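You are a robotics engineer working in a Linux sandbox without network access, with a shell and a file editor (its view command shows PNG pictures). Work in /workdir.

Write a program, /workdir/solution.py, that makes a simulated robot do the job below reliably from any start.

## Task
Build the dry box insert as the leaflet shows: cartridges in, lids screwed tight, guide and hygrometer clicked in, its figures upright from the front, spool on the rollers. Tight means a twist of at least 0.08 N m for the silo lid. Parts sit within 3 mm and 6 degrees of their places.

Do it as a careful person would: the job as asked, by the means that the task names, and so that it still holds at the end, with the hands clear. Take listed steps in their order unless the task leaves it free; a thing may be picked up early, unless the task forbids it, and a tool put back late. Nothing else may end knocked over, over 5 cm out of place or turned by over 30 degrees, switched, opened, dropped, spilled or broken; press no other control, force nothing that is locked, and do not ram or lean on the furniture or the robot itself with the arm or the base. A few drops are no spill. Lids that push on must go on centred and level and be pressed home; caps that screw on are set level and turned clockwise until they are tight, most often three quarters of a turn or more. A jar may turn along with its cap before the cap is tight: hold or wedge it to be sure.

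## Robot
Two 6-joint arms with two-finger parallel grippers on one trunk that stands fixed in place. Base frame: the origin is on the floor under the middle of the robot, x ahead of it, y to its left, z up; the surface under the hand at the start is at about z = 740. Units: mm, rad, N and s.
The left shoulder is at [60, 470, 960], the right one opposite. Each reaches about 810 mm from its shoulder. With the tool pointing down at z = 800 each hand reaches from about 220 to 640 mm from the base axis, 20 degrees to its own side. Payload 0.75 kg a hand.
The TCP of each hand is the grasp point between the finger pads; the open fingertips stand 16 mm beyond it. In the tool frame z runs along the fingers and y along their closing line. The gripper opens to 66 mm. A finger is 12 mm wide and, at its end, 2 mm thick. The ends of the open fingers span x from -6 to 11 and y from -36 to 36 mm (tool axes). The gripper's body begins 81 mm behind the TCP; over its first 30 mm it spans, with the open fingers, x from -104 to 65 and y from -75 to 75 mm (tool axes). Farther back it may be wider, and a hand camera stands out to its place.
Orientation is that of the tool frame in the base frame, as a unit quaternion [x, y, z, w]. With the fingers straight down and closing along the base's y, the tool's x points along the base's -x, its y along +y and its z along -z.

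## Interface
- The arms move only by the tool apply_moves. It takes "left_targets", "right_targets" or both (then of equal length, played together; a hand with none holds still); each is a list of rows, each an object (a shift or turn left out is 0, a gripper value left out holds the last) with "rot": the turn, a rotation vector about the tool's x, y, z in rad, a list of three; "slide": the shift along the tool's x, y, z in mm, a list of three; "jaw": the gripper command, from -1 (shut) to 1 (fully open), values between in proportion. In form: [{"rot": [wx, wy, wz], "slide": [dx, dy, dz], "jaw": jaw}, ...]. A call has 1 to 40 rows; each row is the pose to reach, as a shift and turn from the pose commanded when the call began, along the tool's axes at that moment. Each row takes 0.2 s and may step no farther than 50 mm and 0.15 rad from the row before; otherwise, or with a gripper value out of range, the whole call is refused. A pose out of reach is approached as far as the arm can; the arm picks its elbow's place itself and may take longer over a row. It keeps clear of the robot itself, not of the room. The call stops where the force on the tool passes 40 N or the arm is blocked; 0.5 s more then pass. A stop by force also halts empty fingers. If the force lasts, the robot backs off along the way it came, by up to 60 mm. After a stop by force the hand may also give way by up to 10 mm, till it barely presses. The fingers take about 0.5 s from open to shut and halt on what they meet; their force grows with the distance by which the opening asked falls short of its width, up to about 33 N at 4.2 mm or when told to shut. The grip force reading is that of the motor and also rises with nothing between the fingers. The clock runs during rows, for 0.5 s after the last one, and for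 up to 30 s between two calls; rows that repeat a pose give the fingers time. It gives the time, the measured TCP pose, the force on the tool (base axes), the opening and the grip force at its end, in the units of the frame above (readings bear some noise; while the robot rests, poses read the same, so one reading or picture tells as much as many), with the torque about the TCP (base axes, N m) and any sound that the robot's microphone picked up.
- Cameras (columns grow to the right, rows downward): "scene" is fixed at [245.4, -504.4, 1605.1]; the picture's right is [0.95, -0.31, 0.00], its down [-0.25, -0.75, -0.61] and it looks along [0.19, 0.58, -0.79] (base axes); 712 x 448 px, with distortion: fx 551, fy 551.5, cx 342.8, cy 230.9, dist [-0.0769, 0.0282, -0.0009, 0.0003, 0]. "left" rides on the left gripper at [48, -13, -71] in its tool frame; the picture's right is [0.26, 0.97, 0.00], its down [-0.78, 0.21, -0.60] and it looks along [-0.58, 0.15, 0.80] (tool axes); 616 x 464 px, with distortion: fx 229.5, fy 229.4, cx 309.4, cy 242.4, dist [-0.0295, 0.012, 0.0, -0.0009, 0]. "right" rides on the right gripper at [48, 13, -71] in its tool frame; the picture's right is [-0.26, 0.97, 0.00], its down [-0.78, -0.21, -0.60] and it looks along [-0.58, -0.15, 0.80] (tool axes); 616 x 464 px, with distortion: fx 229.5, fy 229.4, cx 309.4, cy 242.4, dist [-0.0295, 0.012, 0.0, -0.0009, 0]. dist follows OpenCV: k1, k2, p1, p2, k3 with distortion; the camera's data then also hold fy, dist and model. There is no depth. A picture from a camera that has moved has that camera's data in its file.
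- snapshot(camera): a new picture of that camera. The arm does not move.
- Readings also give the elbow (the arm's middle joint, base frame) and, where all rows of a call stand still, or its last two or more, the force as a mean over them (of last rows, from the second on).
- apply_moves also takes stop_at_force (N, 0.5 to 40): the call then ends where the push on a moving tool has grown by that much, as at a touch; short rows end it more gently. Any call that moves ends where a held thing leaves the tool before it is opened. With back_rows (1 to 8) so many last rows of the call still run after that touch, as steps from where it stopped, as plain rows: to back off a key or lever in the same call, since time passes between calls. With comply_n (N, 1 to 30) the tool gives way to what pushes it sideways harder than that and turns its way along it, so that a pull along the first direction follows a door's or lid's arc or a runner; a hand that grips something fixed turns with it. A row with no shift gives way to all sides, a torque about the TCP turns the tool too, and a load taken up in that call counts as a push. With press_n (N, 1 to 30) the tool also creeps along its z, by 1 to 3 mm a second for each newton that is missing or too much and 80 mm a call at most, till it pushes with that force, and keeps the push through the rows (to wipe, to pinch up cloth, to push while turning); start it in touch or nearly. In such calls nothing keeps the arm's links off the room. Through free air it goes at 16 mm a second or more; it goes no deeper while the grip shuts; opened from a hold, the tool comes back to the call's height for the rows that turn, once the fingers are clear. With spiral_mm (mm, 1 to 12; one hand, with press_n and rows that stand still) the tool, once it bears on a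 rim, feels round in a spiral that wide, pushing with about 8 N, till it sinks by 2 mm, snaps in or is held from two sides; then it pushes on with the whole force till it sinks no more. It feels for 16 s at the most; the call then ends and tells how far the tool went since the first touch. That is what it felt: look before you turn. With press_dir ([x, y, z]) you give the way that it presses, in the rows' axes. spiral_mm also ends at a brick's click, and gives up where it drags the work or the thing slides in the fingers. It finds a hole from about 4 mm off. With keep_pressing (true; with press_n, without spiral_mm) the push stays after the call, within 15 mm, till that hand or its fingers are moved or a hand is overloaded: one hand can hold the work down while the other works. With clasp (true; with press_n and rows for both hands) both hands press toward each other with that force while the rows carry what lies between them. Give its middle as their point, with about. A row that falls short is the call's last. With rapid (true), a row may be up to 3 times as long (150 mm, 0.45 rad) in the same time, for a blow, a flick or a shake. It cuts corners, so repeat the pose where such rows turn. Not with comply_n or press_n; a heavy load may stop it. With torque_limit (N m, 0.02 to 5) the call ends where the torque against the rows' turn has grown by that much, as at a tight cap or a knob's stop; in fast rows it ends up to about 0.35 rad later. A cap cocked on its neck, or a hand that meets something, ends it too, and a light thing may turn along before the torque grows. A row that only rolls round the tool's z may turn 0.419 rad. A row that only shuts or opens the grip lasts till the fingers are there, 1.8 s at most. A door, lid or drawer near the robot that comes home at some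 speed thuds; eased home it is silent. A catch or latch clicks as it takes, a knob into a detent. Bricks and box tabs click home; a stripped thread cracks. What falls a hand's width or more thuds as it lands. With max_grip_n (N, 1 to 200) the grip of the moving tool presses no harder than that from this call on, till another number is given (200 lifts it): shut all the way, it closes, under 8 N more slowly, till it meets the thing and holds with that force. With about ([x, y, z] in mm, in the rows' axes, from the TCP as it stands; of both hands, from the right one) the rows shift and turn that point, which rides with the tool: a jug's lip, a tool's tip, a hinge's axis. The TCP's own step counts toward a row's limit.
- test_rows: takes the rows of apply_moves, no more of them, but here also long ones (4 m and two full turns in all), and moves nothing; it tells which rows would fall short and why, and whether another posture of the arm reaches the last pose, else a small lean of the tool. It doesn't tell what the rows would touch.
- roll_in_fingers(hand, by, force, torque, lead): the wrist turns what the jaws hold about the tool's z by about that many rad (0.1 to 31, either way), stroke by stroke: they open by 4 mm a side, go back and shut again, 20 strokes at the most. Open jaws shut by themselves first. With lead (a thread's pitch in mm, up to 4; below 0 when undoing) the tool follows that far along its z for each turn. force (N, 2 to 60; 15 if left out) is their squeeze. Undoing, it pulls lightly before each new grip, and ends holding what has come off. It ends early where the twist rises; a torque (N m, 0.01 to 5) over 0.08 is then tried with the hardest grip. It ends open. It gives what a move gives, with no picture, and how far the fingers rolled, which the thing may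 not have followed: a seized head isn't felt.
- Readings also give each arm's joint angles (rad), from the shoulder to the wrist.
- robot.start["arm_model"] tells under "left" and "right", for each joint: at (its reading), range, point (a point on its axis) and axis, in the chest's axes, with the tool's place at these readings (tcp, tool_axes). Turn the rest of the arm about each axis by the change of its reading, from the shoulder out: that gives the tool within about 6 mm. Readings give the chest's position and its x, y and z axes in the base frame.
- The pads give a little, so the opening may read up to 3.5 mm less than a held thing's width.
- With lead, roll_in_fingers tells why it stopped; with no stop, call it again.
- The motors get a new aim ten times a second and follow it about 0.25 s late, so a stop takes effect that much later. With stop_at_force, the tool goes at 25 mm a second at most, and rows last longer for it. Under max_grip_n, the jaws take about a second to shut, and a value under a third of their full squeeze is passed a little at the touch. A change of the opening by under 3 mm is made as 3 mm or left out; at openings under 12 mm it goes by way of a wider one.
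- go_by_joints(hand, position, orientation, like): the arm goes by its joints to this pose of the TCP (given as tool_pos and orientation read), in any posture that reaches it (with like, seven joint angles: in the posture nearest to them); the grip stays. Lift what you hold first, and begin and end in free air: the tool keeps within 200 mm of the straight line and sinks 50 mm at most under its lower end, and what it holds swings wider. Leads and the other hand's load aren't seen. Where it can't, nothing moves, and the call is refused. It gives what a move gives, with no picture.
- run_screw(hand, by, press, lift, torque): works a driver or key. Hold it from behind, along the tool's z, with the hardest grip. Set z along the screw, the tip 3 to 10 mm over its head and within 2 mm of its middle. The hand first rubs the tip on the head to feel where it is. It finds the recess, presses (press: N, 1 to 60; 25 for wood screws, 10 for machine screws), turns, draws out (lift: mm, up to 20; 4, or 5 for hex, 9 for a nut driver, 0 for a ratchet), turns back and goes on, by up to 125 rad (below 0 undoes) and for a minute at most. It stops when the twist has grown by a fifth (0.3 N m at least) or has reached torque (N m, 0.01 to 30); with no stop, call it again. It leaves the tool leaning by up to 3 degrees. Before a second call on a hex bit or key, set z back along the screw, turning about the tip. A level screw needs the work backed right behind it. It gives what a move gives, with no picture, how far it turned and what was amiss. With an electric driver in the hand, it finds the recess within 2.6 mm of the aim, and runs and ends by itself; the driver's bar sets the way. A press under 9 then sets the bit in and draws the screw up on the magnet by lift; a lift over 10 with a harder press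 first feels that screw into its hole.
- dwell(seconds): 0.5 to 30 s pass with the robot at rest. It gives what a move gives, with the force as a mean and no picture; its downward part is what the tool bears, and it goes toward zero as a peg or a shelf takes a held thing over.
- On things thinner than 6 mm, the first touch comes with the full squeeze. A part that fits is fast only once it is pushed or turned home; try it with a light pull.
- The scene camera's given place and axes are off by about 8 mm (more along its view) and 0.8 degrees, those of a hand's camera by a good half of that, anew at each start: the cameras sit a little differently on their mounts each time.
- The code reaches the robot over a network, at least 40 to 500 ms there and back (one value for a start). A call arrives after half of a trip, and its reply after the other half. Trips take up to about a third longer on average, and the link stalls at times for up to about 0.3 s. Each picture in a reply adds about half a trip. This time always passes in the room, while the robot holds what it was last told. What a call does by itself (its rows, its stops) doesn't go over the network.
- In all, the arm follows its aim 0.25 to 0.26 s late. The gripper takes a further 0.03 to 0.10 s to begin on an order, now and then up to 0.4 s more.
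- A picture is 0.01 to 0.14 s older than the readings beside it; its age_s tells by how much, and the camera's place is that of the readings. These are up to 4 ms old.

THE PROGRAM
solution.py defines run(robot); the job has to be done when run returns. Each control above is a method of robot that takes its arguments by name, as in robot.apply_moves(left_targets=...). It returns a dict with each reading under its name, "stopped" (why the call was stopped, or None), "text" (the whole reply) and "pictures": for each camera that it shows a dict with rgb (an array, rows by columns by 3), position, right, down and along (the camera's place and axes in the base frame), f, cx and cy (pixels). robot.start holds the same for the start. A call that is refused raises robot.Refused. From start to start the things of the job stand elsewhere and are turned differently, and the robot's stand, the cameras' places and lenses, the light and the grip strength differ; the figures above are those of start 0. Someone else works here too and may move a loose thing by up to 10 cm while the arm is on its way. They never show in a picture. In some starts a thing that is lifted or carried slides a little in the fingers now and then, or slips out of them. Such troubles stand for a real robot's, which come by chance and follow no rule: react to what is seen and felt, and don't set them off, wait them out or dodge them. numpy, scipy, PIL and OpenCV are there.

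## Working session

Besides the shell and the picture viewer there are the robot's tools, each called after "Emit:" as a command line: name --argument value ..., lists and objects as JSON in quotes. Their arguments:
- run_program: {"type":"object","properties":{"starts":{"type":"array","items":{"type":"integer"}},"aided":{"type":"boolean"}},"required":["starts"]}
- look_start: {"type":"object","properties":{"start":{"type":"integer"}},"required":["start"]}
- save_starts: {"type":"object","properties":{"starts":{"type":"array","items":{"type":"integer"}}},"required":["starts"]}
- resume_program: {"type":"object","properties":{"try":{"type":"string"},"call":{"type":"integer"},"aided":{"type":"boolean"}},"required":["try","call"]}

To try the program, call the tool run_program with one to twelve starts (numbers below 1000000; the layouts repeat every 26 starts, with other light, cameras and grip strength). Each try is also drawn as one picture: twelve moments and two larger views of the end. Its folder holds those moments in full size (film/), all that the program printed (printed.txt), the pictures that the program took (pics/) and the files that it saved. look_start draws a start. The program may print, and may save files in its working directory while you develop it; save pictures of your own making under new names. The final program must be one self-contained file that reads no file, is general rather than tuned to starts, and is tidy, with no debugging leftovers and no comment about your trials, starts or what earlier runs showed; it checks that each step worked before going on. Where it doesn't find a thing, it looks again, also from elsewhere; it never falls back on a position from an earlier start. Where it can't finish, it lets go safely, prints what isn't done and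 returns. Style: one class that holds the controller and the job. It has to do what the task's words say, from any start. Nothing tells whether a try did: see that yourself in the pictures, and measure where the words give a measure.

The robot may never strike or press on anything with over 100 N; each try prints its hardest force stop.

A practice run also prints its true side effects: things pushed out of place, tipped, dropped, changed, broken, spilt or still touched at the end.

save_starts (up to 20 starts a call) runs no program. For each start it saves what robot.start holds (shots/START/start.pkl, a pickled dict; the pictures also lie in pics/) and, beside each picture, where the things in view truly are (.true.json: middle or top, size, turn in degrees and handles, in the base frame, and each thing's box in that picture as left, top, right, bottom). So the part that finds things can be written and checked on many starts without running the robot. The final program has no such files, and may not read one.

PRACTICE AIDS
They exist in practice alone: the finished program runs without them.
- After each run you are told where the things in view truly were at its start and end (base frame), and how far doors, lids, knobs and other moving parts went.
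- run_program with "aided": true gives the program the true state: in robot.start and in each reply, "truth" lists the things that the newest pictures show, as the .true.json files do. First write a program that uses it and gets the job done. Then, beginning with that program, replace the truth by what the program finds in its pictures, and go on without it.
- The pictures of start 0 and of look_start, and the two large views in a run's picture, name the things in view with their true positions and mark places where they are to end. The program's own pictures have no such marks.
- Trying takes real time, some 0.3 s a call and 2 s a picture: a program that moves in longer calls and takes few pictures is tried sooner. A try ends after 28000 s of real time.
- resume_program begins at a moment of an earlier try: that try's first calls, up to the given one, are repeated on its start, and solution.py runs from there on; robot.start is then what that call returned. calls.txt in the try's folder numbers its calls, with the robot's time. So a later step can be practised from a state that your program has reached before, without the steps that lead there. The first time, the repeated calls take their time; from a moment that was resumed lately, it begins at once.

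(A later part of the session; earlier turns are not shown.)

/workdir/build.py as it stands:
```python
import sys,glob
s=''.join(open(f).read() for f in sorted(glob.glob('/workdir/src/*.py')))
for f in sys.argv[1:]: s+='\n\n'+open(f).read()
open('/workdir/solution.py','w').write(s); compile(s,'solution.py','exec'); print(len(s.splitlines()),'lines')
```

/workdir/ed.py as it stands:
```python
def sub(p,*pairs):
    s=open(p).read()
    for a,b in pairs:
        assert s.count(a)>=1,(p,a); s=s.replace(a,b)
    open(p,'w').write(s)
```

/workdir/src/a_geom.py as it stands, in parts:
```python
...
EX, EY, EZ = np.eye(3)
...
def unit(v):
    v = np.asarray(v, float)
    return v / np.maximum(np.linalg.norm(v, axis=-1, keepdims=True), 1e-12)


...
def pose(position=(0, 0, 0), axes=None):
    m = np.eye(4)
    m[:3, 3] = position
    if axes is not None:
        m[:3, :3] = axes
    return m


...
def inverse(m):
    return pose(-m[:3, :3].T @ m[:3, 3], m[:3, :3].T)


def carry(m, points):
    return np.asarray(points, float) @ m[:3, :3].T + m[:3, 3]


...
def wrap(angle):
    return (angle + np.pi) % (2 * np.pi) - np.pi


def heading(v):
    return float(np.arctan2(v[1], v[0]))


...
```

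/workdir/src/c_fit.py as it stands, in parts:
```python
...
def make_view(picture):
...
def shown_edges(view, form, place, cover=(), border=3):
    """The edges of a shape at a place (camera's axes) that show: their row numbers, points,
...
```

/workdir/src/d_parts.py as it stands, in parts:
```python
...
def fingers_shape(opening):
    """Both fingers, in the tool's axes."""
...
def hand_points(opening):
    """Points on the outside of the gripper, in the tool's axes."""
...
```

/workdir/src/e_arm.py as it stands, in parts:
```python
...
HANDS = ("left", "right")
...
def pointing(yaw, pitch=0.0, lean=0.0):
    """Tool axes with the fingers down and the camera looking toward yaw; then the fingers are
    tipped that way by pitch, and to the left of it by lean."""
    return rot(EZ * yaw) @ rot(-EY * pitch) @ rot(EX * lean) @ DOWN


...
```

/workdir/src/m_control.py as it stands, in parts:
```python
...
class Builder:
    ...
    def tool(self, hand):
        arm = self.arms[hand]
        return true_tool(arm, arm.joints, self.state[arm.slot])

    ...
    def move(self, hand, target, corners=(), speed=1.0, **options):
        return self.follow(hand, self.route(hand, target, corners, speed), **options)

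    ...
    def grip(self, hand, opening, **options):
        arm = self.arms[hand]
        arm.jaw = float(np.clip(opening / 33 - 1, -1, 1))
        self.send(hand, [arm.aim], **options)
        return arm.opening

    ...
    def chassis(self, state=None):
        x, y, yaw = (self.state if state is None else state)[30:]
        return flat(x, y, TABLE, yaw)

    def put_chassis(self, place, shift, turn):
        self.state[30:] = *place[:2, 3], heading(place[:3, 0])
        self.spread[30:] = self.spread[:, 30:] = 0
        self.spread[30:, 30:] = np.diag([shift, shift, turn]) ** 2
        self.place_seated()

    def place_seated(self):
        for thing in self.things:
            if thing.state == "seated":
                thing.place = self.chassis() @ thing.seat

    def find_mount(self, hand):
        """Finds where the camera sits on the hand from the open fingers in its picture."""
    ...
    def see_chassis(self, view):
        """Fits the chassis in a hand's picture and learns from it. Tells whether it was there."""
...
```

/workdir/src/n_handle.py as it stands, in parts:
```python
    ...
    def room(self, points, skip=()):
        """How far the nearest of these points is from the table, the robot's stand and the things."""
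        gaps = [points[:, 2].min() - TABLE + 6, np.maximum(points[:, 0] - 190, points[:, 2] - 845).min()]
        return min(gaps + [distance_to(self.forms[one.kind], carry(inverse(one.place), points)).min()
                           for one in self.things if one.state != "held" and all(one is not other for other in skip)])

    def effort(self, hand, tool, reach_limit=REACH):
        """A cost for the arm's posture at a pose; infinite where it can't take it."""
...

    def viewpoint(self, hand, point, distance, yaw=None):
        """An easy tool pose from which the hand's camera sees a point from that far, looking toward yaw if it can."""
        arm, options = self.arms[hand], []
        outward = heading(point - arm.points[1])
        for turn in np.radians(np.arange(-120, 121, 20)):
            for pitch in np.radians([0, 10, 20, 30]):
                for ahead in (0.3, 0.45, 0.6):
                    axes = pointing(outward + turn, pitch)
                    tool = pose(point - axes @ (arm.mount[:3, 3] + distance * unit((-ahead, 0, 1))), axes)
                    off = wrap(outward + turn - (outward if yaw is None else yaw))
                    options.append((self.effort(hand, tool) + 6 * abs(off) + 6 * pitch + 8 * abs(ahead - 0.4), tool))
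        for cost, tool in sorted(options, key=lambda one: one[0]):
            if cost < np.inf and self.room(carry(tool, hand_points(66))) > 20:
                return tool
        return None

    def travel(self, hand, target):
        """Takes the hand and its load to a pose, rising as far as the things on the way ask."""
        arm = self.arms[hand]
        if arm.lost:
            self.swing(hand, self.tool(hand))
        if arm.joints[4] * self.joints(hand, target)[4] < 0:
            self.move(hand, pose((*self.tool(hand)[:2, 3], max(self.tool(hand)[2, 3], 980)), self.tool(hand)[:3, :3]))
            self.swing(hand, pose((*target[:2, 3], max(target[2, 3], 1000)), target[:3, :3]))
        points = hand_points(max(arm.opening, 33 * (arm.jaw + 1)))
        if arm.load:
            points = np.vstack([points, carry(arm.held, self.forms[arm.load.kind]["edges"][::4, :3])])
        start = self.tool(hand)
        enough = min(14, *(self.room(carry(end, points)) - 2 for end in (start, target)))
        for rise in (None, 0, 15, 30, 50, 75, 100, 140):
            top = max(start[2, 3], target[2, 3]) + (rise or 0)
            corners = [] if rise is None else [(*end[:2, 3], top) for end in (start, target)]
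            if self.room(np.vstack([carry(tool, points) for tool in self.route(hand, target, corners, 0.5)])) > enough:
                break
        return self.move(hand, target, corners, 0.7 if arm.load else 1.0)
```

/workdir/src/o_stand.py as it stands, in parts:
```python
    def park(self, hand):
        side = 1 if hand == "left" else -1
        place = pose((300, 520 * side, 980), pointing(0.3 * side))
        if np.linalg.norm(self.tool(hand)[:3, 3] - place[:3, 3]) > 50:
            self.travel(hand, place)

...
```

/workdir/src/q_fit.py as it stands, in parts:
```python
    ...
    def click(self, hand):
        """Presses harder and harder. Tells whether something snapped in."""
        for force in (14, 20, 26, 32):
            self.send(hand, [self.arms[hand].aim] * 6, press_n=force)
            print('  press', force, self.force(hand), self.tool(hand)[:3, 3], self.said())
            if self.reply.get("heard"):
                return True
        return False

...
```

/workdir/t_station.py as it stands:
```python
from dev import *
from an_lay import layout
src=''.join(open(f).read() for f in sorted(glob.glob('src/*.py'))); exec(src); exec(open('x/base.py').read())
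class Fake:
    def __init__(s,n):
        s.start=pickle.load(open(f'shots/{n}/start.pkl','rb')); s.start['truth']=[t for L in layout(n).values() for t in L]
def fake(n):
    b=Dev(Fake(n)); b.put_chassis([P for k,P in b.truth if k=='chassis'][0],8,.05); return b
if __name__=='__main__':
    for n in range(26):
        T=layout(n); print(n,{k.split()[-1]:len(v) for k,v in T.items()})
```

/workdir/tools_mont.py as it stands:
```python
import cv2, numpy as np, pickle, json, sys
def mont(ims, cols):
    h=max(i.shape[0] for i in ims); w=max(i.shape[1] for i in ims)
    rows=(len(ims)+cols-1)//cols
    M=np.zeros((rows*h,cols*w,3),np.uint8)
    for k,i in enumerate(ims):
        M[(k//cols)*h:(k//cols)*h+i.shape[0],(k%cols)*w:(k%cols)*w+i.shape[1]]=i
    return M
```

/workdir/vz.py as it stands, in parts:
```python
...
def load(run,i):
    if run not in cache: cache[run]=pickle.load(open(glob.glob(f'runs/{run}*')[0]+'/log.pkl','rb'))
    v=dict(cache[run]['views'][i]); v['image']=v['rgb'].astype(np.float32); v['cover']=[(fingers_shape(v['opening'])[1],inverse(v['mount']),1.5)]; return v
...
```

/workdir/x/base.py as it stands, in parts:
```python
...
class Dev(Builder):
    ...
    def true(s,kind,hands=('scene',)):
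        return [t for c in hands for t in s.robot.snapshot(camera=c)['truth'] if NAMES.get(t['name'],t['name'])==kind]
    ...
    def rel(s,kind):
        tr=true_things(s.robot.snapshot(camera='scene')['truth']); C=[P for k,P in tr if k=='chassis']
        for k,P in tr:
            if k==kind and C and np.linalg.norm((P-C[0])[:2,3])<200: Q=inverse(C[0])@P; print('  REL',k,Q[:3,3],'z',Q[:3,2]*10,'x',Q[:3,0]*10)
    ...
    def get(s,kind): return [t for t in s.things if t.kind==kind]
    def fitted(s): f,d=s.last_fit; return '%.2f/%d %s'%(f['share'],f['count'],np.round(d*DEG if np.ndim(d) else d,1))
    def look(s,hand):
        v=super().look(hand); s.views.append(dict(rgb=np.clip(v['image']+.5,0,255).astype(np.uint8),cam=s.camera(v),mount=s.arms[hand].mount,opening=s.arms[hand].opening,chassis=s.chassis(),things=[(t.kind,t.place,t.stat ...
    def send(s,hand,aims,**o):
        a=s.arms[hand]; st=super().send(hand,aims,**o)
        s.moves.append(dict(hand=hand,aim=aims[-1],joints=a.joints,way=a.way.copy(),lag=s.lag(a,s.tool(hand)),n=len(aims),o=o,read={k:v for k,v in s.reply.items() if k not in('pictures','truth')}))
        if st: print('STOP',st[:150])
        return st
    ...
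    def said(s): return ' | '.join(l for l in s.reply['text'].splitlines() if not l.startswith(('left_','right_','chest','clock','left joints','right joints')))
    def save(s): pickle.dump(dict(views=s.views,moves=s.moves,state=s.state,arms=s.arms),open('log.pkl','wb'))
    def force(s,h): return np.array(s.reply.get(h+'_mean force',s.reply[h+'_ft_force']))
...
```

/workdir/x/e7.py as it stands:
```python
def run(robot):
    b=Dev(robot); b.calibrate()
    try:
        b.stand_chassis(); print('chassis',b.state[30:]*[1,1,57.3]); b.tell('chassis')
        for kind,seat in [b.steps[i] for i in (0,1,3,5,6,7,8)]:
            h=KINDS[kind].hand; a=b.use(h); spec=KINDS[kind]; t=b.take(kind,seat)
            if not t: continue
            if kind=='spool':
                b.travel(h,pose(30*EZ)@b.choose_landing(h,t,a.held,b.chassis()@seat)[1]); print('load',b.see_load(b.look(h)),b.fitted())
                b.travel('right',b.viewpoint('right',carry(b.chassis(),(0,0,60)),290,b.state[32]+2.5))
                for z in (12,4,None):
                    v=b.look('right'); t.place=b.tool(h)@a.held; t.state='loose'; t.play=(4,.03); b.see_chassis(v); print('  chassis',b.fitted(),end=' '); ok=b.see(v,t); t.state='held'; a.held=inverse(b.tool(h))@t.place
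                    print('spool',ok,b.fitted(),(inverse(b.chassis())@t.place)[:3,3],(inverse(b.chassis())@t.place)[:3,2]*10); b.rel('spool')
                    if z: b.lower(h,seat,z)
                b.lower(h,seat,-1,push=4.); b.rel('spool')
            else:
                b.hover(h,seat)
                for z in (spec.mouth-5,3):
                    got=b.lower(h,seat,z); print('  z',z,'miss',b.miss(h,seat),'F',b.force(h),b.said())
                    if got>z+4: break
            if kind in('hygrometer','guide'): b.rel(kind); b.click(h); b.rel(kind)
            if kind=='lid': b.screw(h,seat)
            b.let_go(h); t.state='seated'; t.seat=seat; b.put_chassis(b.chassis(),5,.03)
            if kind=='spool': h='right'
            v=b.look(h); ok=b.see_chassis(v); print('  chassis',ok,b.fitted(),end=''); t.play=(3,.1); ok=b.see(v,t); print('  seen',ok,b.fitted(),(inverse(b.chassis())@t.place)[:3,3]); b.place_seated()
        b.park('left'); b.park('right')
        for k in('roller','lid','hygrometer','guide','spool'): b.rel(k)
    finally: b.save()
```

View /workdir/start0/pics/000_scene.png

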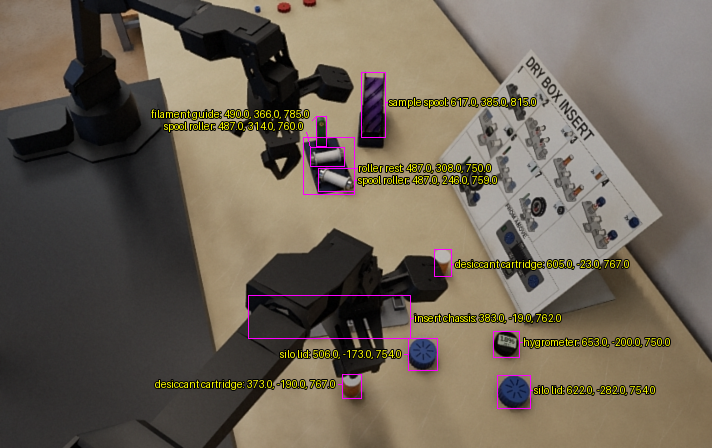

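```bash
cd /workdir && cat shots/0/pics/000_scene.true.json | python3 -c "
import json,sys
for t in json.load(sys.stdin): print(t)
" ; cat an_lay.py; ls v; cat runs/015_start1/printed.txt | tail -60 | cut -c1-220
```

```text
time_s
things
from dev import *
def layout(n):
    T={}
    for c in('scene','left','right'):
        for t in json.load(open(f'shots/{n}/pics/000_{c}.true.json'))['things']:
            L=T.setdefault(t['name'],[])
            if not any(u['centre']==t['centre'] for u in L): L.append(t)
    return T
SL=np.array([60,470,960.]);SR=np.array([60,-470,960.])
if __name__=='__main__':
  for n in range(26):
    T=layout(n); 
    if 'sample spool' not in T: print(n,'no spool');continue
    t=T['sample spool'][0]; c=np.array(t['centre']); u=level(np.radians(t['yaw'])); a=np.cross(EZ,u)
    if a@(c-SL)<0:a=-a
    if u@(c-SL)<0:u=-u
    out=[]
    for lean in(0,5,10,15,20):
        best=(1e9,)
        for ti in range(0,61,5):
            z=-EZ*np.cos(np.radians(ti))+u*np.sin(np.radians(ti)); z=z*np.cos(np.radians(lean))+a*np.sin(np.radians(lean))
            d=np.linalg.norm(c+EZ*55-200*z-SL)
            if d<best[0]:best=(d,ti)
        out.append('%3.0f@%2d'%best)
    hub=np.linalg.norm(c+EZ*48-200*a-SL)
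    r=lambda name,S,h:[int(np.hypot(*(np.array(t['centre'])-S)[:2])) for t in T.get(name,[])]
    print(n,c[:2],int(t['yaw']),'off-axis %.0f'%np.degrees(np.arccos(a@unit((c-SL)*[1,1,0]))),out,'hub %.0f'%hub,'| rol',r('spool roller',SL,0),'gui',r('filament guide',SL,0),'cart',r('desiccant cartridge',SR,0),'lid',r('silo lid',SR,0),'hyg',r('hygrometer',SR,0))
a.png
b.png
c.png
d.png
p1.txt
p2.txt
scenes0.png
scenes1.png
scenes2.png
   load True 0.81/82 [-0.  -0.1 -0.1 -0.1  0.1 -0. ] chassis True 0.71/85 6.0 miss [  0.7   0.5 -27.5]
  z 17 miss [  0.2   1.  -16.2] F [-4.5 -3.6  2. ] 
  z 3 miss [-1.2 -0.  -7.2] F [2.8 1.  9.2] 
 stroke 3.9 [-0.4 -0.1 -4.7] [ 6.2  4.7 -0.6] 0.0028130715457902293 
  REL lid [99.1 -0.2 39. ] z [ 0.  0. 10.] x [9.7 2.4 0. ]
 stroke 8.4 [ 0.7  2.8 -5.5] [8.3 8.3 0.8] 0.0710629276768304 
  REL lid [98.7  0.4 37. ] z [ 0.  0. 10.] x [-4.5  8.9  0. ]
STOP stopped in row 11 (right hand): the torque grew by the amount asked; the commanded pose is now the measured one
 stroke 9.6 [ 0.6  4.1 -4. ] [2.1 2.1 2.9] -0.22922355721813184 stopped in row 11 (right hand): the torque grew by the amount asked; the commanded pose is now the measured one
  REL lid [99.5 -1.7 36. ] z [ 0.  0. 10.] x [6.6 7.5 0. ]
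 step 0.014 [-9.1 -8.7 15.8] 0.08   REL lid [99.5 -1.7 36. ] z [ 0.  0. 10.] x [6.6 7.5 0. ]
 step 0.002 [-4.2 -4.7  9.5] 0.18   REL lid [99.5 -1.7 36. ] z [ 0.  0. 10.] x [6.6 7.5 0. ]
 step 0.002 [-4.3 -4.2  7.1] 0.16   REL lid [99.5 -1.7 36. ] z [ 0.  0. 10.] x [6.6 7.5 0. ]
 step 0.003 [-5.1 -5.   8.1] 0.16   REL lid [99.5 -1.7 36. ] z [ 0.  0. 10.] x [6.6 7.5 0. ]
 step 0.006 [ 3.   2.8 10. ] 0.10   REL lid [99.5 -1.7 36. ] z [ 0.  0. 10.] x [6.6 7.5 0. ]
 step 0.005 [ 6.8  5.5 10.9] 0.13   REL lid [99.5 -1.7 36. ] z [ 0.  0. 10.] x [6.6 7.5 0. ]
 step 0.003 [-4.  -5.1  6.6] 0.17   REL lid [99.5 -1.7 36. ] z [ 0.  0. 10.] x [6.6 7.5 0. ]
 step 0.007 [ 3.3  2.7 10.1] 0.11   REL lid [99.   0.4 36. ] z [ 0.  0. 10.] x [6.6 7.5 0. ]
 step 0.007 [-2.4 -2.4  8.7] 0.15   REL lid [99.   0.4 36. ] z [ 0.  0. 10.] x [6.6 7.5 0. ]
 step 0.006 [1.2 0.4 9.3] 0.17   REL lid [99.   0.4 36. ] z [ 0.  0. 10.] x [6.6 7.5 0. ]
 step 0.000 [-2.7 -3.4  9.3] 0.19   REL lid [99.   0.4 36. ] z [ 0.  0. 10.] x [6.6 7.5 0. ]
 step 0.000 [ 4.6  3.1 10.6] 0.17   REL lid [99.   0.4 36. ] z [ 0.  0. 10.] x [6.6 7.5 0. ]
 step 0.001 [-2.8 -3.2  7.2] 0.18   REL lid [99.   0.4 36. ] z [ 0.  0. 10.] x [6.6 7.5 0. ]
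 step -0.000 [-5.2 -4.6  7.5] 0.20   REL lid [99.   0.4 36. ] z [ 0.  0. 10.] x [6.6 7.5 0. ]
  TRUE chassis [364.0, -13.0, 762.0] -48.0 0 [740.0, 785.0]
  chassis False 0.20/55 13.0  seen True 0.89/102 [ 0.9 -4.   2.9 -0.4 -0.5 -0. ] [99.9 -4.  38.9]
  swing right 1.4s [0.5 0.6 0.6]
hygrometer fetched True 39.3 0.80/114 [-0.2 -0.7  1.1  0.1  0.  -0.1] view 43
hygrometer picked True 39.1 0.76/107 [ 0.2 -0.4  1.2 -0.1 -0.1  0.1] view 47
   load True 0.75/88 [ 0.4  0.   0.2 -0.4  2.   0.6] chassis True 0.60/108 41.2 miss [  1.6  20.3 -43.9]
   load True 0.82/96 [ 0.7  1.4 -1.3  1.9 -1.  -0.4] chassis True 0.55/106 5.9 miss [ -0.1  -1.5 -14.7]
  z 3 miss [-1.1  0.4 -3.4] F [-5.4 -7.5  1.4] 
  z 3 miss [-0.8 -0.  -3.6] F [-0.2 -0.9 -1.9] 
  REL hygrometer [  0.7 -68.5   9. ] z [ 0.  0. 10.] x [10.   0.2  0. ]
  press 14 [-6.7 -9.4 12.1] [347.5 -53.1 773.4] 
  press 20 [ -9.7 -13.7  20.4] [347.9 -52.7 773.1] 
  press 26 [-11.3 -16.1  24.8] [347.9 -52.6 770.7] 
Traceback (most recent call last):
  File "solution.py", line 1325, in run
    if kind in('hygrometer','guide'): b.rel(kind); b.click(h); b.rel(kind)
                                                   ~~~~~~~^^^
  File "solution.py", line 1186, in click
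    self.send(hand, [self.arms[hand].aim] * 6, press_n=force)
    ~~~~~~~~~^^^^^^^^^^^^^^^^^^^^^^^^^^^^^^^^^^^^^^^^^^^^^^^^
  File "solution.py", line 1276, in send
    a=s.arms[hand]; st=super().send(hand,aims,**o)
                       ~~~~~~~~~~~~^^^^^^^^^^^^^^^
  File "solution.py", line 717, in send
    self.note(self.robot.apply_moves(**{hand + "_targets": rows}, **options))
              ~~~~~~~~~~~~~~~~~~~~~~^^^^^^^^^^^^^^^^^^^^^^^^^^^^^^^^^^^^^^^^
Refused: 32 is not a number from 1 to 30
```

```bash
cd /workdir && python3 - <<'E'
from ed import sub
sub('src/q_fit.py',('(14, 20, 26, 32)','(14, 20, 26, 30)'))
s=open('x/e7.py').read()
s=s.replace('(0,1,3,5,6,7,8)','(0,1,6,8)').replace("if kind in('hygrometer','guide'): b.rel(kind); b.click(h); b.rel(kind)","if kind in('guide',): b.rel(kind); b.click(h); b.rel(kind)")
s=s.replace("            if kind=='spool': h='right'\n","""            if kind=='hygrometer':
                b.rel(kind); b.see_chassis(b.look(h)); b.grip(h,0); P=b.chassis()@seat
                T=pose(P[:3,3]+EZ*24,b.tool(h)[:3,:3])@pose((-3.5,0,-16)); b.move(h,pose(EZ*12)@T,speed=.6); b.move(h,T,speed=.5)
                for f in (8,12,16,20,25,30):
                    b.send(h,[a.aim]*6,press_n=f); print('  press',f,b.force(h),(b.tool(h)@pose((3.5,0,16))-P)[:3,3],b.said(),end=''); b.rel(kind)
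                    if b.reply.get('heard'): print(b.reply.keys(),b.reply['heard']); break
                b.move(h,pose(EZ*70)@b.tool(h)); b.grip(h,66); b.rel(kind)
            if kind=='spool': h='right'
""")
open('x/e8.py','w').write(s)
E
python3 build.py x/base.py x/e8.py
```

```text
1339 lines
```

Emit:
run_program --starts '[1,8]' --aided true

```text
start 1: the program ran to its end; ended at 282 s after 167 calls; force stops 0; side effects: none; picture: runs/016_start1/film.png
truly, at the start (base frame, mm): insert chassis middle [468.0, -37.0, 762.0], turned 22.0 degrees; spool roller middle [516.0, 236.0, 760.0], turned 26.0 degrees; spool roller middle [540.0, 186.0, 760.0], turned 26.0 degrees; desiccant cartridge middle [500.0, -205.0, 767.0], turned -91.0 degrees; desiccant cartridge middle [525.0, -304.0, 767.0], turned -123.0 degrees; sample spool middle [673.0, 336.0, 815.0], turned -94.0 degrees; silo lid middle [561.0, -199.0, 754.0], turned 100.0 degrees; silo lid middle [600.0, -334.0, 754.0], turned 61.0 degrees; hygrometer middle [715.0, -229.0, 750.0], turned -83.0 degrees; filament guide middle [494.0, 283.0, 785.0], turned -64.0 degrees; roller rest middle [519.0, 230.0, 750.0], turned -64.0 degrees
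truly, at the end (base frame, mm): insert chassis middle [357.0, -28.0, 762.0], turned -37.0 degrees; spool roller middle [356.0, 7.0, 762.0], turned -127.0 degrees; spool roller middle [421.0, -41.0, 762.0], turned -127.0 degrees; desiccant cartridge middle [500.0, -205.0, 767.0], turned -91.0 degrees; desiccant cartridge middle [525.0, -304.0, 767.0], turned -123.0 degrees; sample spool middle [387.0, -18.0, 832.0], turned 143.0 degrees; silo lid middle [561.0, -199.0, 754.0], turned 100.0 degrees; silo lid middle [600.0, -334.0, 754.0], turned 61.0 degrees; filament guide middle [492.0, 285.0, 785.0], turned -64.0 degrees; roller rest middle [517.0, 233.0, 750.0], turned -64.0 degrees
3 miss [-0.2 -0.1 -5.7] F [-4.6 -5.8  1.1] 
  z 3 miss [-1.1 -1.  -4. ] F [-4.2 -4.4  1.3] 
  REL hygrometer [ -0.  -68.2   6. ] z [ 0.  0. 10.] x [10.  -0.3  0. ]
  press 8 [-1.  -2.2 10.6] [ 0.9 -0.6 23.5]   REL hygrometer [ -0.  -68.2   6. ] z [ 0.  0. 10.] x [10.  -0.3  0. ]
  press 12 [-1.2 -2.7 13.8] [ 1.1 -0.5 23.4]   REL hygrometer [  0.8 -67.6   6. ] z [ 0.  0. 10.] x [10.  -0.3  0. ]
  press 16 [-3.  -5.1 17.1] [ 1.3 -0.6 23.3]   REL hygrometer [  0.2 -66.8   6. ] z [ 0.  0. 10.] x [10.  -0.3  0. ]
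  press 20 [-4.8 -7.2 20.9] [ 0.9 -0.8 22.5] heard: snap  REL hygrometer [ -0.  -68.2   5. ] z [ 0.  0. 10.] x [10.  -0.3  0. ]
dict_keys(['stopped', 'text', 'clock', 'left_tool_pos', 'left_orientation', 'left_ft_force', 'left_mean force', 'left_wrist_torque', 'left_opening', 'left_gripper_force', 'left_joint angles', 'left_elbow', 'right_tool_pos', 'right_orientation', 'right_ft_force', 'right_mean force', 'right_wrist_torque', 'right_opening', 'right_gripper_force', 'right_joint angles', 'right_elbow', "right joints allow a turn about the tool's z of", 'chest position', 'chest axes', 'heard', 'truth', 'pictures']) snap
  REL hygrometer [ -0.  -68.2   5. ] z [ 0.  0. 10.] x [10.  -0.3  0. ]
  chassis True 0.74/392 3.8  seen True 0.91/107 [-2.1  1.3 -0.8  2.4  7.8 -1. ] [ -2.1 -66.7   3.2]
  swing right 1.5s [0.4 0.6 0.3]
  swing left 3.3s [-1.   1.9  2.1]
spool picked True 41.2 0.82/94 [ 0.1 -0.2  0.3 -0.   0.  -0. ] view 40
load True 0.81/76 [ 0.3  0.3 -0.9  0.  -0.  -0.4]
  chassis 0.71/303 0.9 spool True 0.84/283 [ 0.8 -3.4  2.3  0.3  0.1  0. ] [ -1.9   0.8 117.6] [ 0.  10.   0.1]
  REL spool [ -1.2  -0.2 119. ] z [-0. 10.  0.] x [-10.  -0.   0.]
  chassis 0.74/314 0.1 spool True 0.83/285 [-0.2 -0.4 -0.1  0.   0.  -0. ] [ -0.6   0.7 103.3] [ 0. 10.  0.]
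  REL spool [ -0.4   0.4 105. ] z [-0. 10.  0.] x [-10.  -0.   0.]
  chassis 0.74/315 0.1 spool True 0.80/275 [ 0.2  0.3 -0.  -0.1 -0.1  0. ] [-1.   0.3 95.8] [ 0.  10.   0.1]
  REL spool [ 0.2 -0.4 97. ] z [-0. 10.  0.] x [-10.  -0.   0.]
  REL spool [ 0.2 -0.4 92. ] z [-0. 10.  0.] x [-10.  -0.   0.]
  chassis True 0.73/306 0.1  seen True 0.89/304 [-2.3 -0.8  0.1 -0.1 -0.3 -0.1] [-0.8  0.1 90.4]
  swing left 4.3s [3.7 0.1 1.5]
  REL roller [-40.4   0.4  22. ] z [ -0. -10.   0.] x [ -0.  -0. -10.]
  REL roller [40.4  1.1 22. ] z [ -0. -10.   0.] x [ -0.  -0. -10.]
  REL hygrometer [ -0.  -68.2   5. ] z [ 0.  0. 10.] x [10.  -0.3  0. ]
  REL spool [-0.6 -1.  92. ] z [-0. 10.  0.] x [-10.  -0.   0.]

start 8: the program ran to its end; ended at 257 s after 158 calls; force stops 0; side effects: none; picture: runs/016_start8/film.png
truly, at the start (base frame, mm): insert chassis middle [535.0, -41.0, 762.0], turned 16.0 degrees; spool roller middle [376.0, 238.0, 760.0], turned -21.0 degrees; spool roller middle [357.0, 186.0, 760.0], turned -21.0 degrees; desiccant cartridge middle [462.0, -261.0, 767.0], turned -121.0 degrees; desiccant cartridge middle [402.0, -230.0, 767.0], turned -109.0 degrees; sample spool middle [604.0, 293.0, 815.0], turned -94.0 degrees; silo lid middle [581.0, -199.0, 754.0], turned -102.0 degrees; silo lid middle [593.0, -291.0, 754.0], turned -93.0 degrees; hygrometer middle [666.0, -243.0, 750.0], turned -63.0 degrees; filament guide middle [395.0, 287.0, 785.0], turned -111.0 degrees; roller rest middle [374.0, 232.0, 750.0], turned -111.0 degrees
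truly, at the end (base frame, mm): insert chassis middle [351.0, -34.0, 762.0], turned -33.0 degrees; spool roller middle [347.0, 1.0, 762.0], turned -123.0 degrees; desiccant cartridge middle [462.0, -261.0, 767.0], turned -121.0 degrees; desiccant cartridge middle [402.0, -230.0, 767.0], turned -109.0 degrees; sample spool middle [381.0, -21.0, 832.0], turned 147.0 degrees; silo lid middle [581.0, -199.0, 754.0], turned -102.0 degrees; silo lid middle [593.0, -291.0, 754.0], turned -93.0 degrees; filament guide middle [394.0, 287.0, 785.0], turned -111.0 degrees; roller rest middle [373.0, 233.0, 750.0], turned -111.0 degrees
True 0.76/90 [ 0.6  0.8 -0.7  1.3 -0.8 -0. ] chassis True 0.64/181 1.5 miss [ -2.6  -3.3 -17.5]
  z 3 miss [ 0.5 -1.1 -4.7] F [-2.4 -3.5  2.7] 
  z 3 miss [ 0.  -0.6 -3.6] F [1.5 1.7 1.9] 
  REL hygrometer [ -0.5 -68.    6. ] z [ 0.  0. 10.] x [10.   0.7  0. ]
  press 8 [-1.1 -1.5 11.2] [ 1.4  2.  24.3]   REL hygrometer [  0.3 -67.4   6. ] z [ 0.  0. 10.] x [10.   0.7  0. ]
  press 12 [-2.  -2.4 13.5] [ 1.5  2.  24.3]   REL hygrometer [  0.3 -67.4   6. ] z [ 0.  0. 10.] x [10.   0.7  0. ]
  press 16 [-3.6 -4.7 17.1] [ 1.5  1.7 23.4] heard: snap  REL hygrometer [  0.3 -67.4   5. ] z [ 0.  0. 10.] x [10.   0.7  0. ]
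dict_keys(['stopped', 'text', 'clock', 'left_tool_pos', 'left_orientation', 'left_ft_force', 'left_mean force', 'left_wrist_torque', 'left_opening', 'left_gripper_force', 'left_joint angles', 'left_elbow', 'right_tool_pos', 'right_orientation', 'right_ft_force', 'right_mean force', 'right_wrist_torque', 'right_opening', 'right_gripper_force', 'right_joint angles', 'right_elbow', "right joints allow a turn about the tool's z of", 'chest position', 'chest axes', 'heard', 'truth', 'pictures']) snap
  REL hygrometer [ -0.4 -67.7   5. ] z [ 0.  0. 10.] x [10.   0.5  0. ]
  chassis True 0.67/392 2.7  seen True 0.79/94 [-1.8  1.7  0.2  5.2  6.4  3.8] [ -1.8 -66.3   4.2]
  swing right 1.4s [0.4 0.3 0.5]
  swing left 3.4s [ 1.  -0.6  6.4]
spool picked True 41.0 0.80/87 [-0.  -0.1  0.2 -0.   0.  -0. ] view 38
load True 0.78/66 [ 0.6  0.3 -0.5 -0.1  0.3 -0.3]
  chassis 0.61/257 1.1 spool True 0.83/267 [ 1.3 -3.9  2.   0.1  0.1 -0. ] [ -1.7   2.4 116.7] [-0.  10.   0.1]
  REL spool [ -0.1   1.6 119. ] z [ 0. 10.  0.] x [-10.   0.   0.]
  chassis 0.62/259 0.4 spool True 0.79/260 [-0.  -0.8 -0.1  0.2  0.1  0. ] [ -1.7   0.8 101. ] [ 0.  10.   0.1]
  REL spool [  0.1  -0.6 104. ] z [ 0.2 10.   0. ] x [-10.    0.2   0. ]
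  chassis 0.61/254 0.5 spool True 0.74/241 [-0.1  0.4 -0.1  0.  -0.  -0. ] [-1.5  0.3 93.5] [ 0. 10.  0.]
  REL spool [ 0.1 -0.6 96. ] z [ 0.2 10.   0. ] x [-10.    0.2   0. ]
  REL spool [ 0.1 -0.6 92. ] z [ 0.2 10.   0. ] x [-10.    0.2   0. ]
  chassis True 0.64/263 0.2  seen True 0.79/256 [-3.8 -1.3  1.4 -0.1 -0.5 -0. ] [-1.3  1.4 88.9]
  swing left 4.4s [ 3.3 -0.4  1. ]
  REL roller [-40.9   0.2  22. ] z [ -0. -10.   0.] x [ -0.  -0. -10.]
  REL roller [40.1  0.3 22. ] z [ -0. -10.   0.] x [ -0.  -0. -10.]
  REL hygrometer [ -0.4 -67.7   5. ] z [ 0.  0. 10.] x [10.   0.5  0. ]
  REL spool [-0.4  0.2 92. ] z [ 0. 10.  0.] x [-10.   0.   0.]
```

```bash
cd /workdir
python3 - <<'E'
from dev import *
ims=[]
for n in (2,9,17):
    for c in('left','right'):
        im=cv2.imread(f'shots/{n}/pics/000_{c}.png'); ims.append(cv2.rotate(im,cv2.ROTATE_180))
cv2.imwrite('v/a.png',mont(ims,2))
print(json.load(open('shots/2/pics/000_left.true.json'))['things'][:2])
for n in range(26):
    s=pickle.load(open(f'shots/{n}/start.pkl','rb')); print(n,s['left_tool_pos'],s['right_tool_pos'],np.round(s['pictures']['scene']['position']),s['chest position'])
E
```

```text
[{'name': 'insert chassis', 'centre': [436.0, -102.0, 762.0], 'size': [283.0, 138.0, 45.0], 'yaw': -96.0, 'tilt': 0, 'foot_top_z': [740.0, 785.0], 'box': [86, 113, 317, 246]}, {'name': 'spool roller', 'centre': [456.0, 213.0, 760.0], 'size': [72.0, 30.0, 30.0], 'yaw': -33.0, 'tilt': 4, 'foot_top_z': [744.0, 777.0], 'box': [431, 227, 449, 239]}]
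0 [341.3, 87.1, 1028.3] [354.6, -220.0, 980.3] [ 245. -504. 1605.] [0.0, 0.1, 959.9]
1 [284.7, 45.3, 1060.4] [366.6, -199.5, 1042.3] [ 294.  621. 1547.] [-0.1, 0.1, 960.0]
2 [351.6, 3.0, 977.5] [402.0, -351.1, 988.9] [ 235.  615. 1336.] [-0.0, 0.1, 960.1]
3 [346.9, 61.8, 1026.1] [416.8, -282.5, 1030.4] [ -13.  894. 2195.] [-0.2, -0.0, 960.0]
4 [266.5, 112.7, 1066.5] [334.6, -108.6, 999.3] [ 163.  598. 1572.] [-0.1, -0.1, 960.0]
5 [352.5, 8.5, 1002.5] [445.9, -403.2, 1064.6] [-152. 1232. 1765.] [0.1, 0.1, 959.9]
6 [339.4, 95.4, 991.5] [480.2, -337.0, 978.8] [ 305.  695. 1420.] [-0.0, 0.0, 959.9]
7 [380.3, 170.4, 987.2] [368.9, -195.0, 1034.7] [  93.  725. 1383.] [-0.2, 0.1, 960.0]
8 [274.4, 89.6, 1077.4] [342.1, -239.4, 1004.5] [  50.  698. 1380.] [-0.2, -0.1, 959.9]
9 [345.4, 69.5, 1032.5] [320.8, -146.0, 1024.6] [ 315. -482. 1585.] [-0.0, -0.1, 960.1]
10 [284.6, 46.4, 1039.9] [409.8, -355.5, 1060.7] [ 280.  532. 1588.] [0.1, -0.0, 960.0]
11 [280.7, 65.9, 1058.2] [380.0, -170.6, 974.5] [  -7.  947. 1534.] [0.0, -0.2, 959.8]
12 [287.4, 21.6, 1064.3] [365.9, -309.2, 1005.3] [ 237.  620. 1421.] [0.1, 0.1, 960.0]
13 [398.5, 218.1, 990.6] [333.8, -113.1, 1032.1] [ 252.  361. 1710.] [-0.1, -0.1, 959.9]
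14 [273.3, 94.0, 1074.6] [361.3, -207.7, 1021.2] [ 375.  692. 1463.] [-0.1, 0.0, 960.0]
15 [338.6, 97.6, 1027.9] [424.3, -308.1, 1013.9] [ 211.  283. 1718.] [0.0, 0.0, 959.9]
16 [284.7, 49.8, 1050.1] [337.8, -246.2, 1059.3] [ 341.  581. 1414.] [-0.0, 0.1, 959.8]
17 [284.9, 45.9, 1063.7] [314.4, -160.7, 1037.7] [ 469.  644. 1458.] [0.1, -0.1, 960.1]
18 [346.5, 64.9, 1032.4] [380.7, -233.2, 998.9] [ 274.  743. 1417.] [0.0, -0.0, 960.1]
19 [341.4, 88.6, 1035.5] [348.2, -230.8, 1060.2] [  -8.  536. 1867.] [0.1, -0.1, 960.0]
20 [345.4, 66.7, 973.2] [403.3, -245.5, 1036.8] [ 362.  781. 1334.] [-0.1, 0.2, 959.9]
21 [350.2, 37.6, 1004.0] [347.2, -309.3, 1040.0] [  75.  719. 1805.] [-0.0, 0.0, 960.1]
22 [287.9, 5.7, 1013.7] [360.7, -355.0, 999.8] [ 384.  523. 1533.] [0.1, -0.0, 960.1]
23 [341.7, 86.9, 1014.5] [361.7, -208.6, 1036.8] [ 105.  708. 1401.] [-0.1, 0.1, 960.0]
24 [277.1, 82.3, 1050.3] [270.1, -102.0, 1067.3] [ 330.  818. 1418.] [-0.1, -0.2, 959.9]
25 [281.2, 62.8, 1064.7] [311.7, -166.0, 1055.4] [ 262.  801. 1351.] [-0.1, 0.1, 960.1]
```

View /workdir/v/a.png

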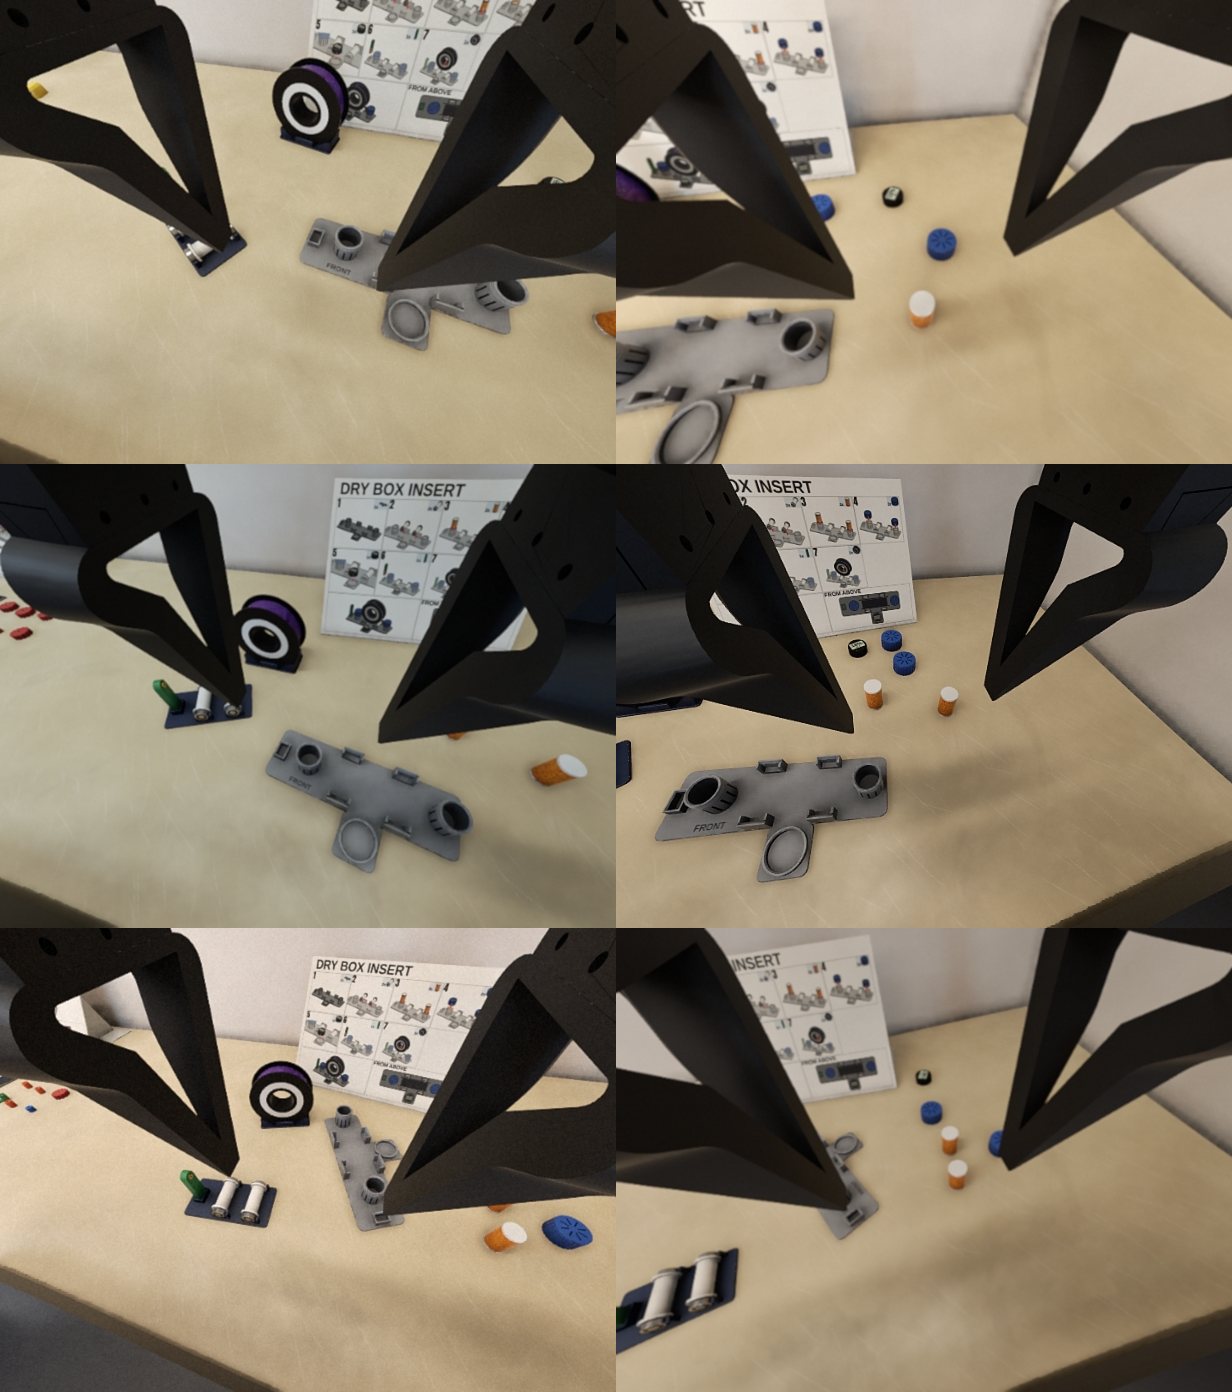

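```bash
cd /workdir && cat > t_view.py <<'E'
from t_station import *
b=fake(1); B=[fake(n) for n in range(26)]
def vp(hand,point,distance,yaw,aheads=(0.2,)):
    arm,options=b.arms[hand],[]; point=np.r_[point,760.]
    outward=heading(point-arm.points[1])
    for turn in np.radians(np.arange(-120,121,15)):
        for pitch in np.radians([10,20,30,40]):
            for ahead in aheads:
                axes=pointing(outward+turn,pitch); tool=pose(point-axes@(arm.mount[:3,3]+distance*unit((-ahead,0,1))),axes)
                off=wrap(outward+turn-(outward if yaw is None else yaw))
                options.append((b.effort(hand,tool)+6*abs(off)+10*abs(pitch-.35),tool))
    for cost,tool in sorted(options,key=lambda o:o[0]):
        if cost<np.inf and tool[0,3]>230: return tool
def seen(hand,tool,th):
    a=b.arms[hand]; v=make_view(b.robot.start['pictures'][hand]); C=inverse(tool@a.mount)@th.place; form=b.forms[th.kind]
    v2=dict(v,image=np.zeros((2000,2000,3)),cx=1000,cy=1000); n0=len(shown_edges(v2,form,C)[0]); v['cover']=[(fingers_shape(66)[1],inverse(a.mount),1.5)]
    return len(shown_edges(v,form,C)[0])/max(n0,1),np.linalg.norm(C[:3,3])
for hand,L in (('left',[((470,0),400,0.),((470,0),400,None),((440,280),340,0.),((620,240),340,0.),((440,280),340,None),((620,240),340,None)]),('right',[((470,0),400,0.),((460,-220),340,0.),((630,-260),340,0.),((460,-220),340,None),((630,-260),340,None)])):
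    for p,d,yaw in L:
        T=vp(hand,p,d,yaw)
        if T is None: print(hand,p,'none'); continue
        out={}
        for f in B:
            f.place_seated()
            for th in f.things: out.setdefault(th.kind,[]).append(seen(hand,T,th))
        print(hand,p,d,yaw,T[:3,3].round(),'yaw %.0f pitch %.0f'%(np.degrees(heading(T[:3,2])),np.degrees(np.arccos(-T[2,2]))),' '.join('%s %.2f(%.0f)'%(k[:4],np.mean(np.array(v)[:,0]>.8),np.median(np.array(v)[:,1])) for k,v in out.items()))
E
python3 t_view.py
```

```text
left (470, 0) 400 0.0 [ 333.   22. 1051.] yaw -4 pitch 20 chas 0.85(442) roll 1.00(455) cart 0.81(482) spoo 0.19(536) lid 0.52(545) hygr 0.04(599) guid 0.96(502)
left (470, 0) 400 None [ 388.  112. 1051.] yaw -49 pitch 20 chas 0.92(439) roll 0.27(375) cart 0.33(542) spoo 0.46(434) lid 0.50(596) hygr 1.00(633) guid 0.15(411)
left (440, 280) 340 0.0 [ 332.  286. 1000.] yaw 3 pitch 20 chas 0.00(488) roll 0.88(349) cart 0.02(619) spoo 0.62(437) lid 0.00(680) hygr 0.04(721) guid 0.92(360)
left (620, 240) 340 0.0 [ 515.  266. 1000.] yaw -7 pitch 20 chas 0.00(425) roll 0.12(300) cart 0.02(573) spoo 0.85(308) lid 0.00(621) hygr 0.08(629) guid 0.23(321)
left (440, 280) 340 None [ 350.  339. 1000.] yaw -27 pitch 20 chas 0.04(532) roll 0.92(357) cart 0.00(683) spoo 0.85(433) lid 0.00(747) hygr 0.00(776) guid 1.00(353)
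left (620, 240) 340 None [ 526.  292. 1000.] yaw -22 pitch 20 chas 0.00(452) roll 0.12(307) cart 0.04(610) spoo 0.77(299) lid 0.04(655) hygr 0.04(661) guid 0.12(315)
right (470, 0) 400 0.0 [ 333.  -22. 1053.] yaw 4 pitch 20 chas 0.85(442) roll 0.79(468) cart 1.00(468) spoo 0.00(545) lid 0.85(534) hygr 0.31(588) guid 0.50(518)
right (460, -220) 340 0.0 [ 354. -237. 1002.] yaw 2 pitch 20 chas 0.23(439) roll 0.00(580) cart 0.92(363) spoo 0.00(658) lid 0.96(428) hygr 0.88(497) guid 0.00(636)
right (630, -260) 340 0.0 [ 525. -283. 1002.] yaw 5 pitch 20 chas 0.00(415) roll 0.00(594) cart 0.15(321) spoo 0.00(625) lid 0.77(341) hygr 1.00(385) guid 0.00(656)
right (460, -220) 340 None [ 376. -288. 1002.] yaw 32 pitch 20 chas 0.15(478) roll 0.06(643) cart 0.92(356) spoo 0.00(717) lid 0.96(416) hygr 0.96(486) guid 0.00(706)
right (630, -260) 340 None [ 534. -309. 1002.] yaw 20 pitch 20 chas 0.00(445) roll 0.00(634) cart 0.19(329) spoo 0.00(663) lid 0.79(344) hygr 1.00(388) guid 0.00(697)
```

```bash
cd /workdir && python3 - <<'E'
s=open('src/n_handle.py').read()
i=s.index('    def viewpoint('); j=s.index('    def travel(')
s=s[:i]+'''    def viewpoint(self, hand, point, distance, turn=0, pitch=20):
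        """An easy tool pose from which the hand's camera sees a point from that far. It looks about
        turn degrees to the left of the way from its shoulder, with the fingers tipped by about pitch."""
        arm, options = self.arms[hand], []
        outward = heading(point - arm.points[1])
        for left in range(-120, 121, 15):
            for tipped in range(0, 41, 10):
                for ahead in (0.2, 0.35, 0.5):
                    axes = pointing(outward + np.radians(left), np.radians(tipped))
                    tool = pose(point - axes @ (arm.mount[:3, 3] + distance * unit((-ahead, 0, 1))), axes)
                    cost = 0.1 * abs(left - turn) + 0.2 * abs(tipped - pitch) + 20 * ahead
                    options.append((cost + self.effort(hand, tool), tool))
        for cost, tool in sorted(options, key=lambda one: one[0]):
            if cost < np.inf and tool[0, 3] > 230 and self.room(carry(tool, hand_points(66))) > 20:
                return tool
        return None

'''+s[j:]
open('src/n_handle.py','w').write(s)
E
cat > x/d1.py <<'E'
def run(robot):
    b=Dev(robot)
    try:
        C=[P for k,P in b.truth if k=='chassis'][0]; b.put_chassis(C,8,.05)
        for h in HANDS: b.park(h)
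        for h,sg in(('left',1),('right',-1)):
            print(h,'mount',b.find_mount(h))
            def go(p,*a):
                T=b.viewpoint(h,np.r_[p[:2],760.],*a)
                if T is None: print('none',p,a); return None
                b.travel(h,T); return b.look(h)
            go((470,0),400,20*sg)
            for a in((310,0,0),(250,-45,15),(250,45,15),(230,0,35)):
                v=go(C[:3,3],*a)
                if v: print(b.see_chassis(v),b.fitted())
            for p in((400,250),(570,250)): go((p[0],p[1]*sg),330)
            b.park(h)
    finally: b.save()
E
python3 build.py x/base.py x/d1.py
```

```text
1323 lines
```

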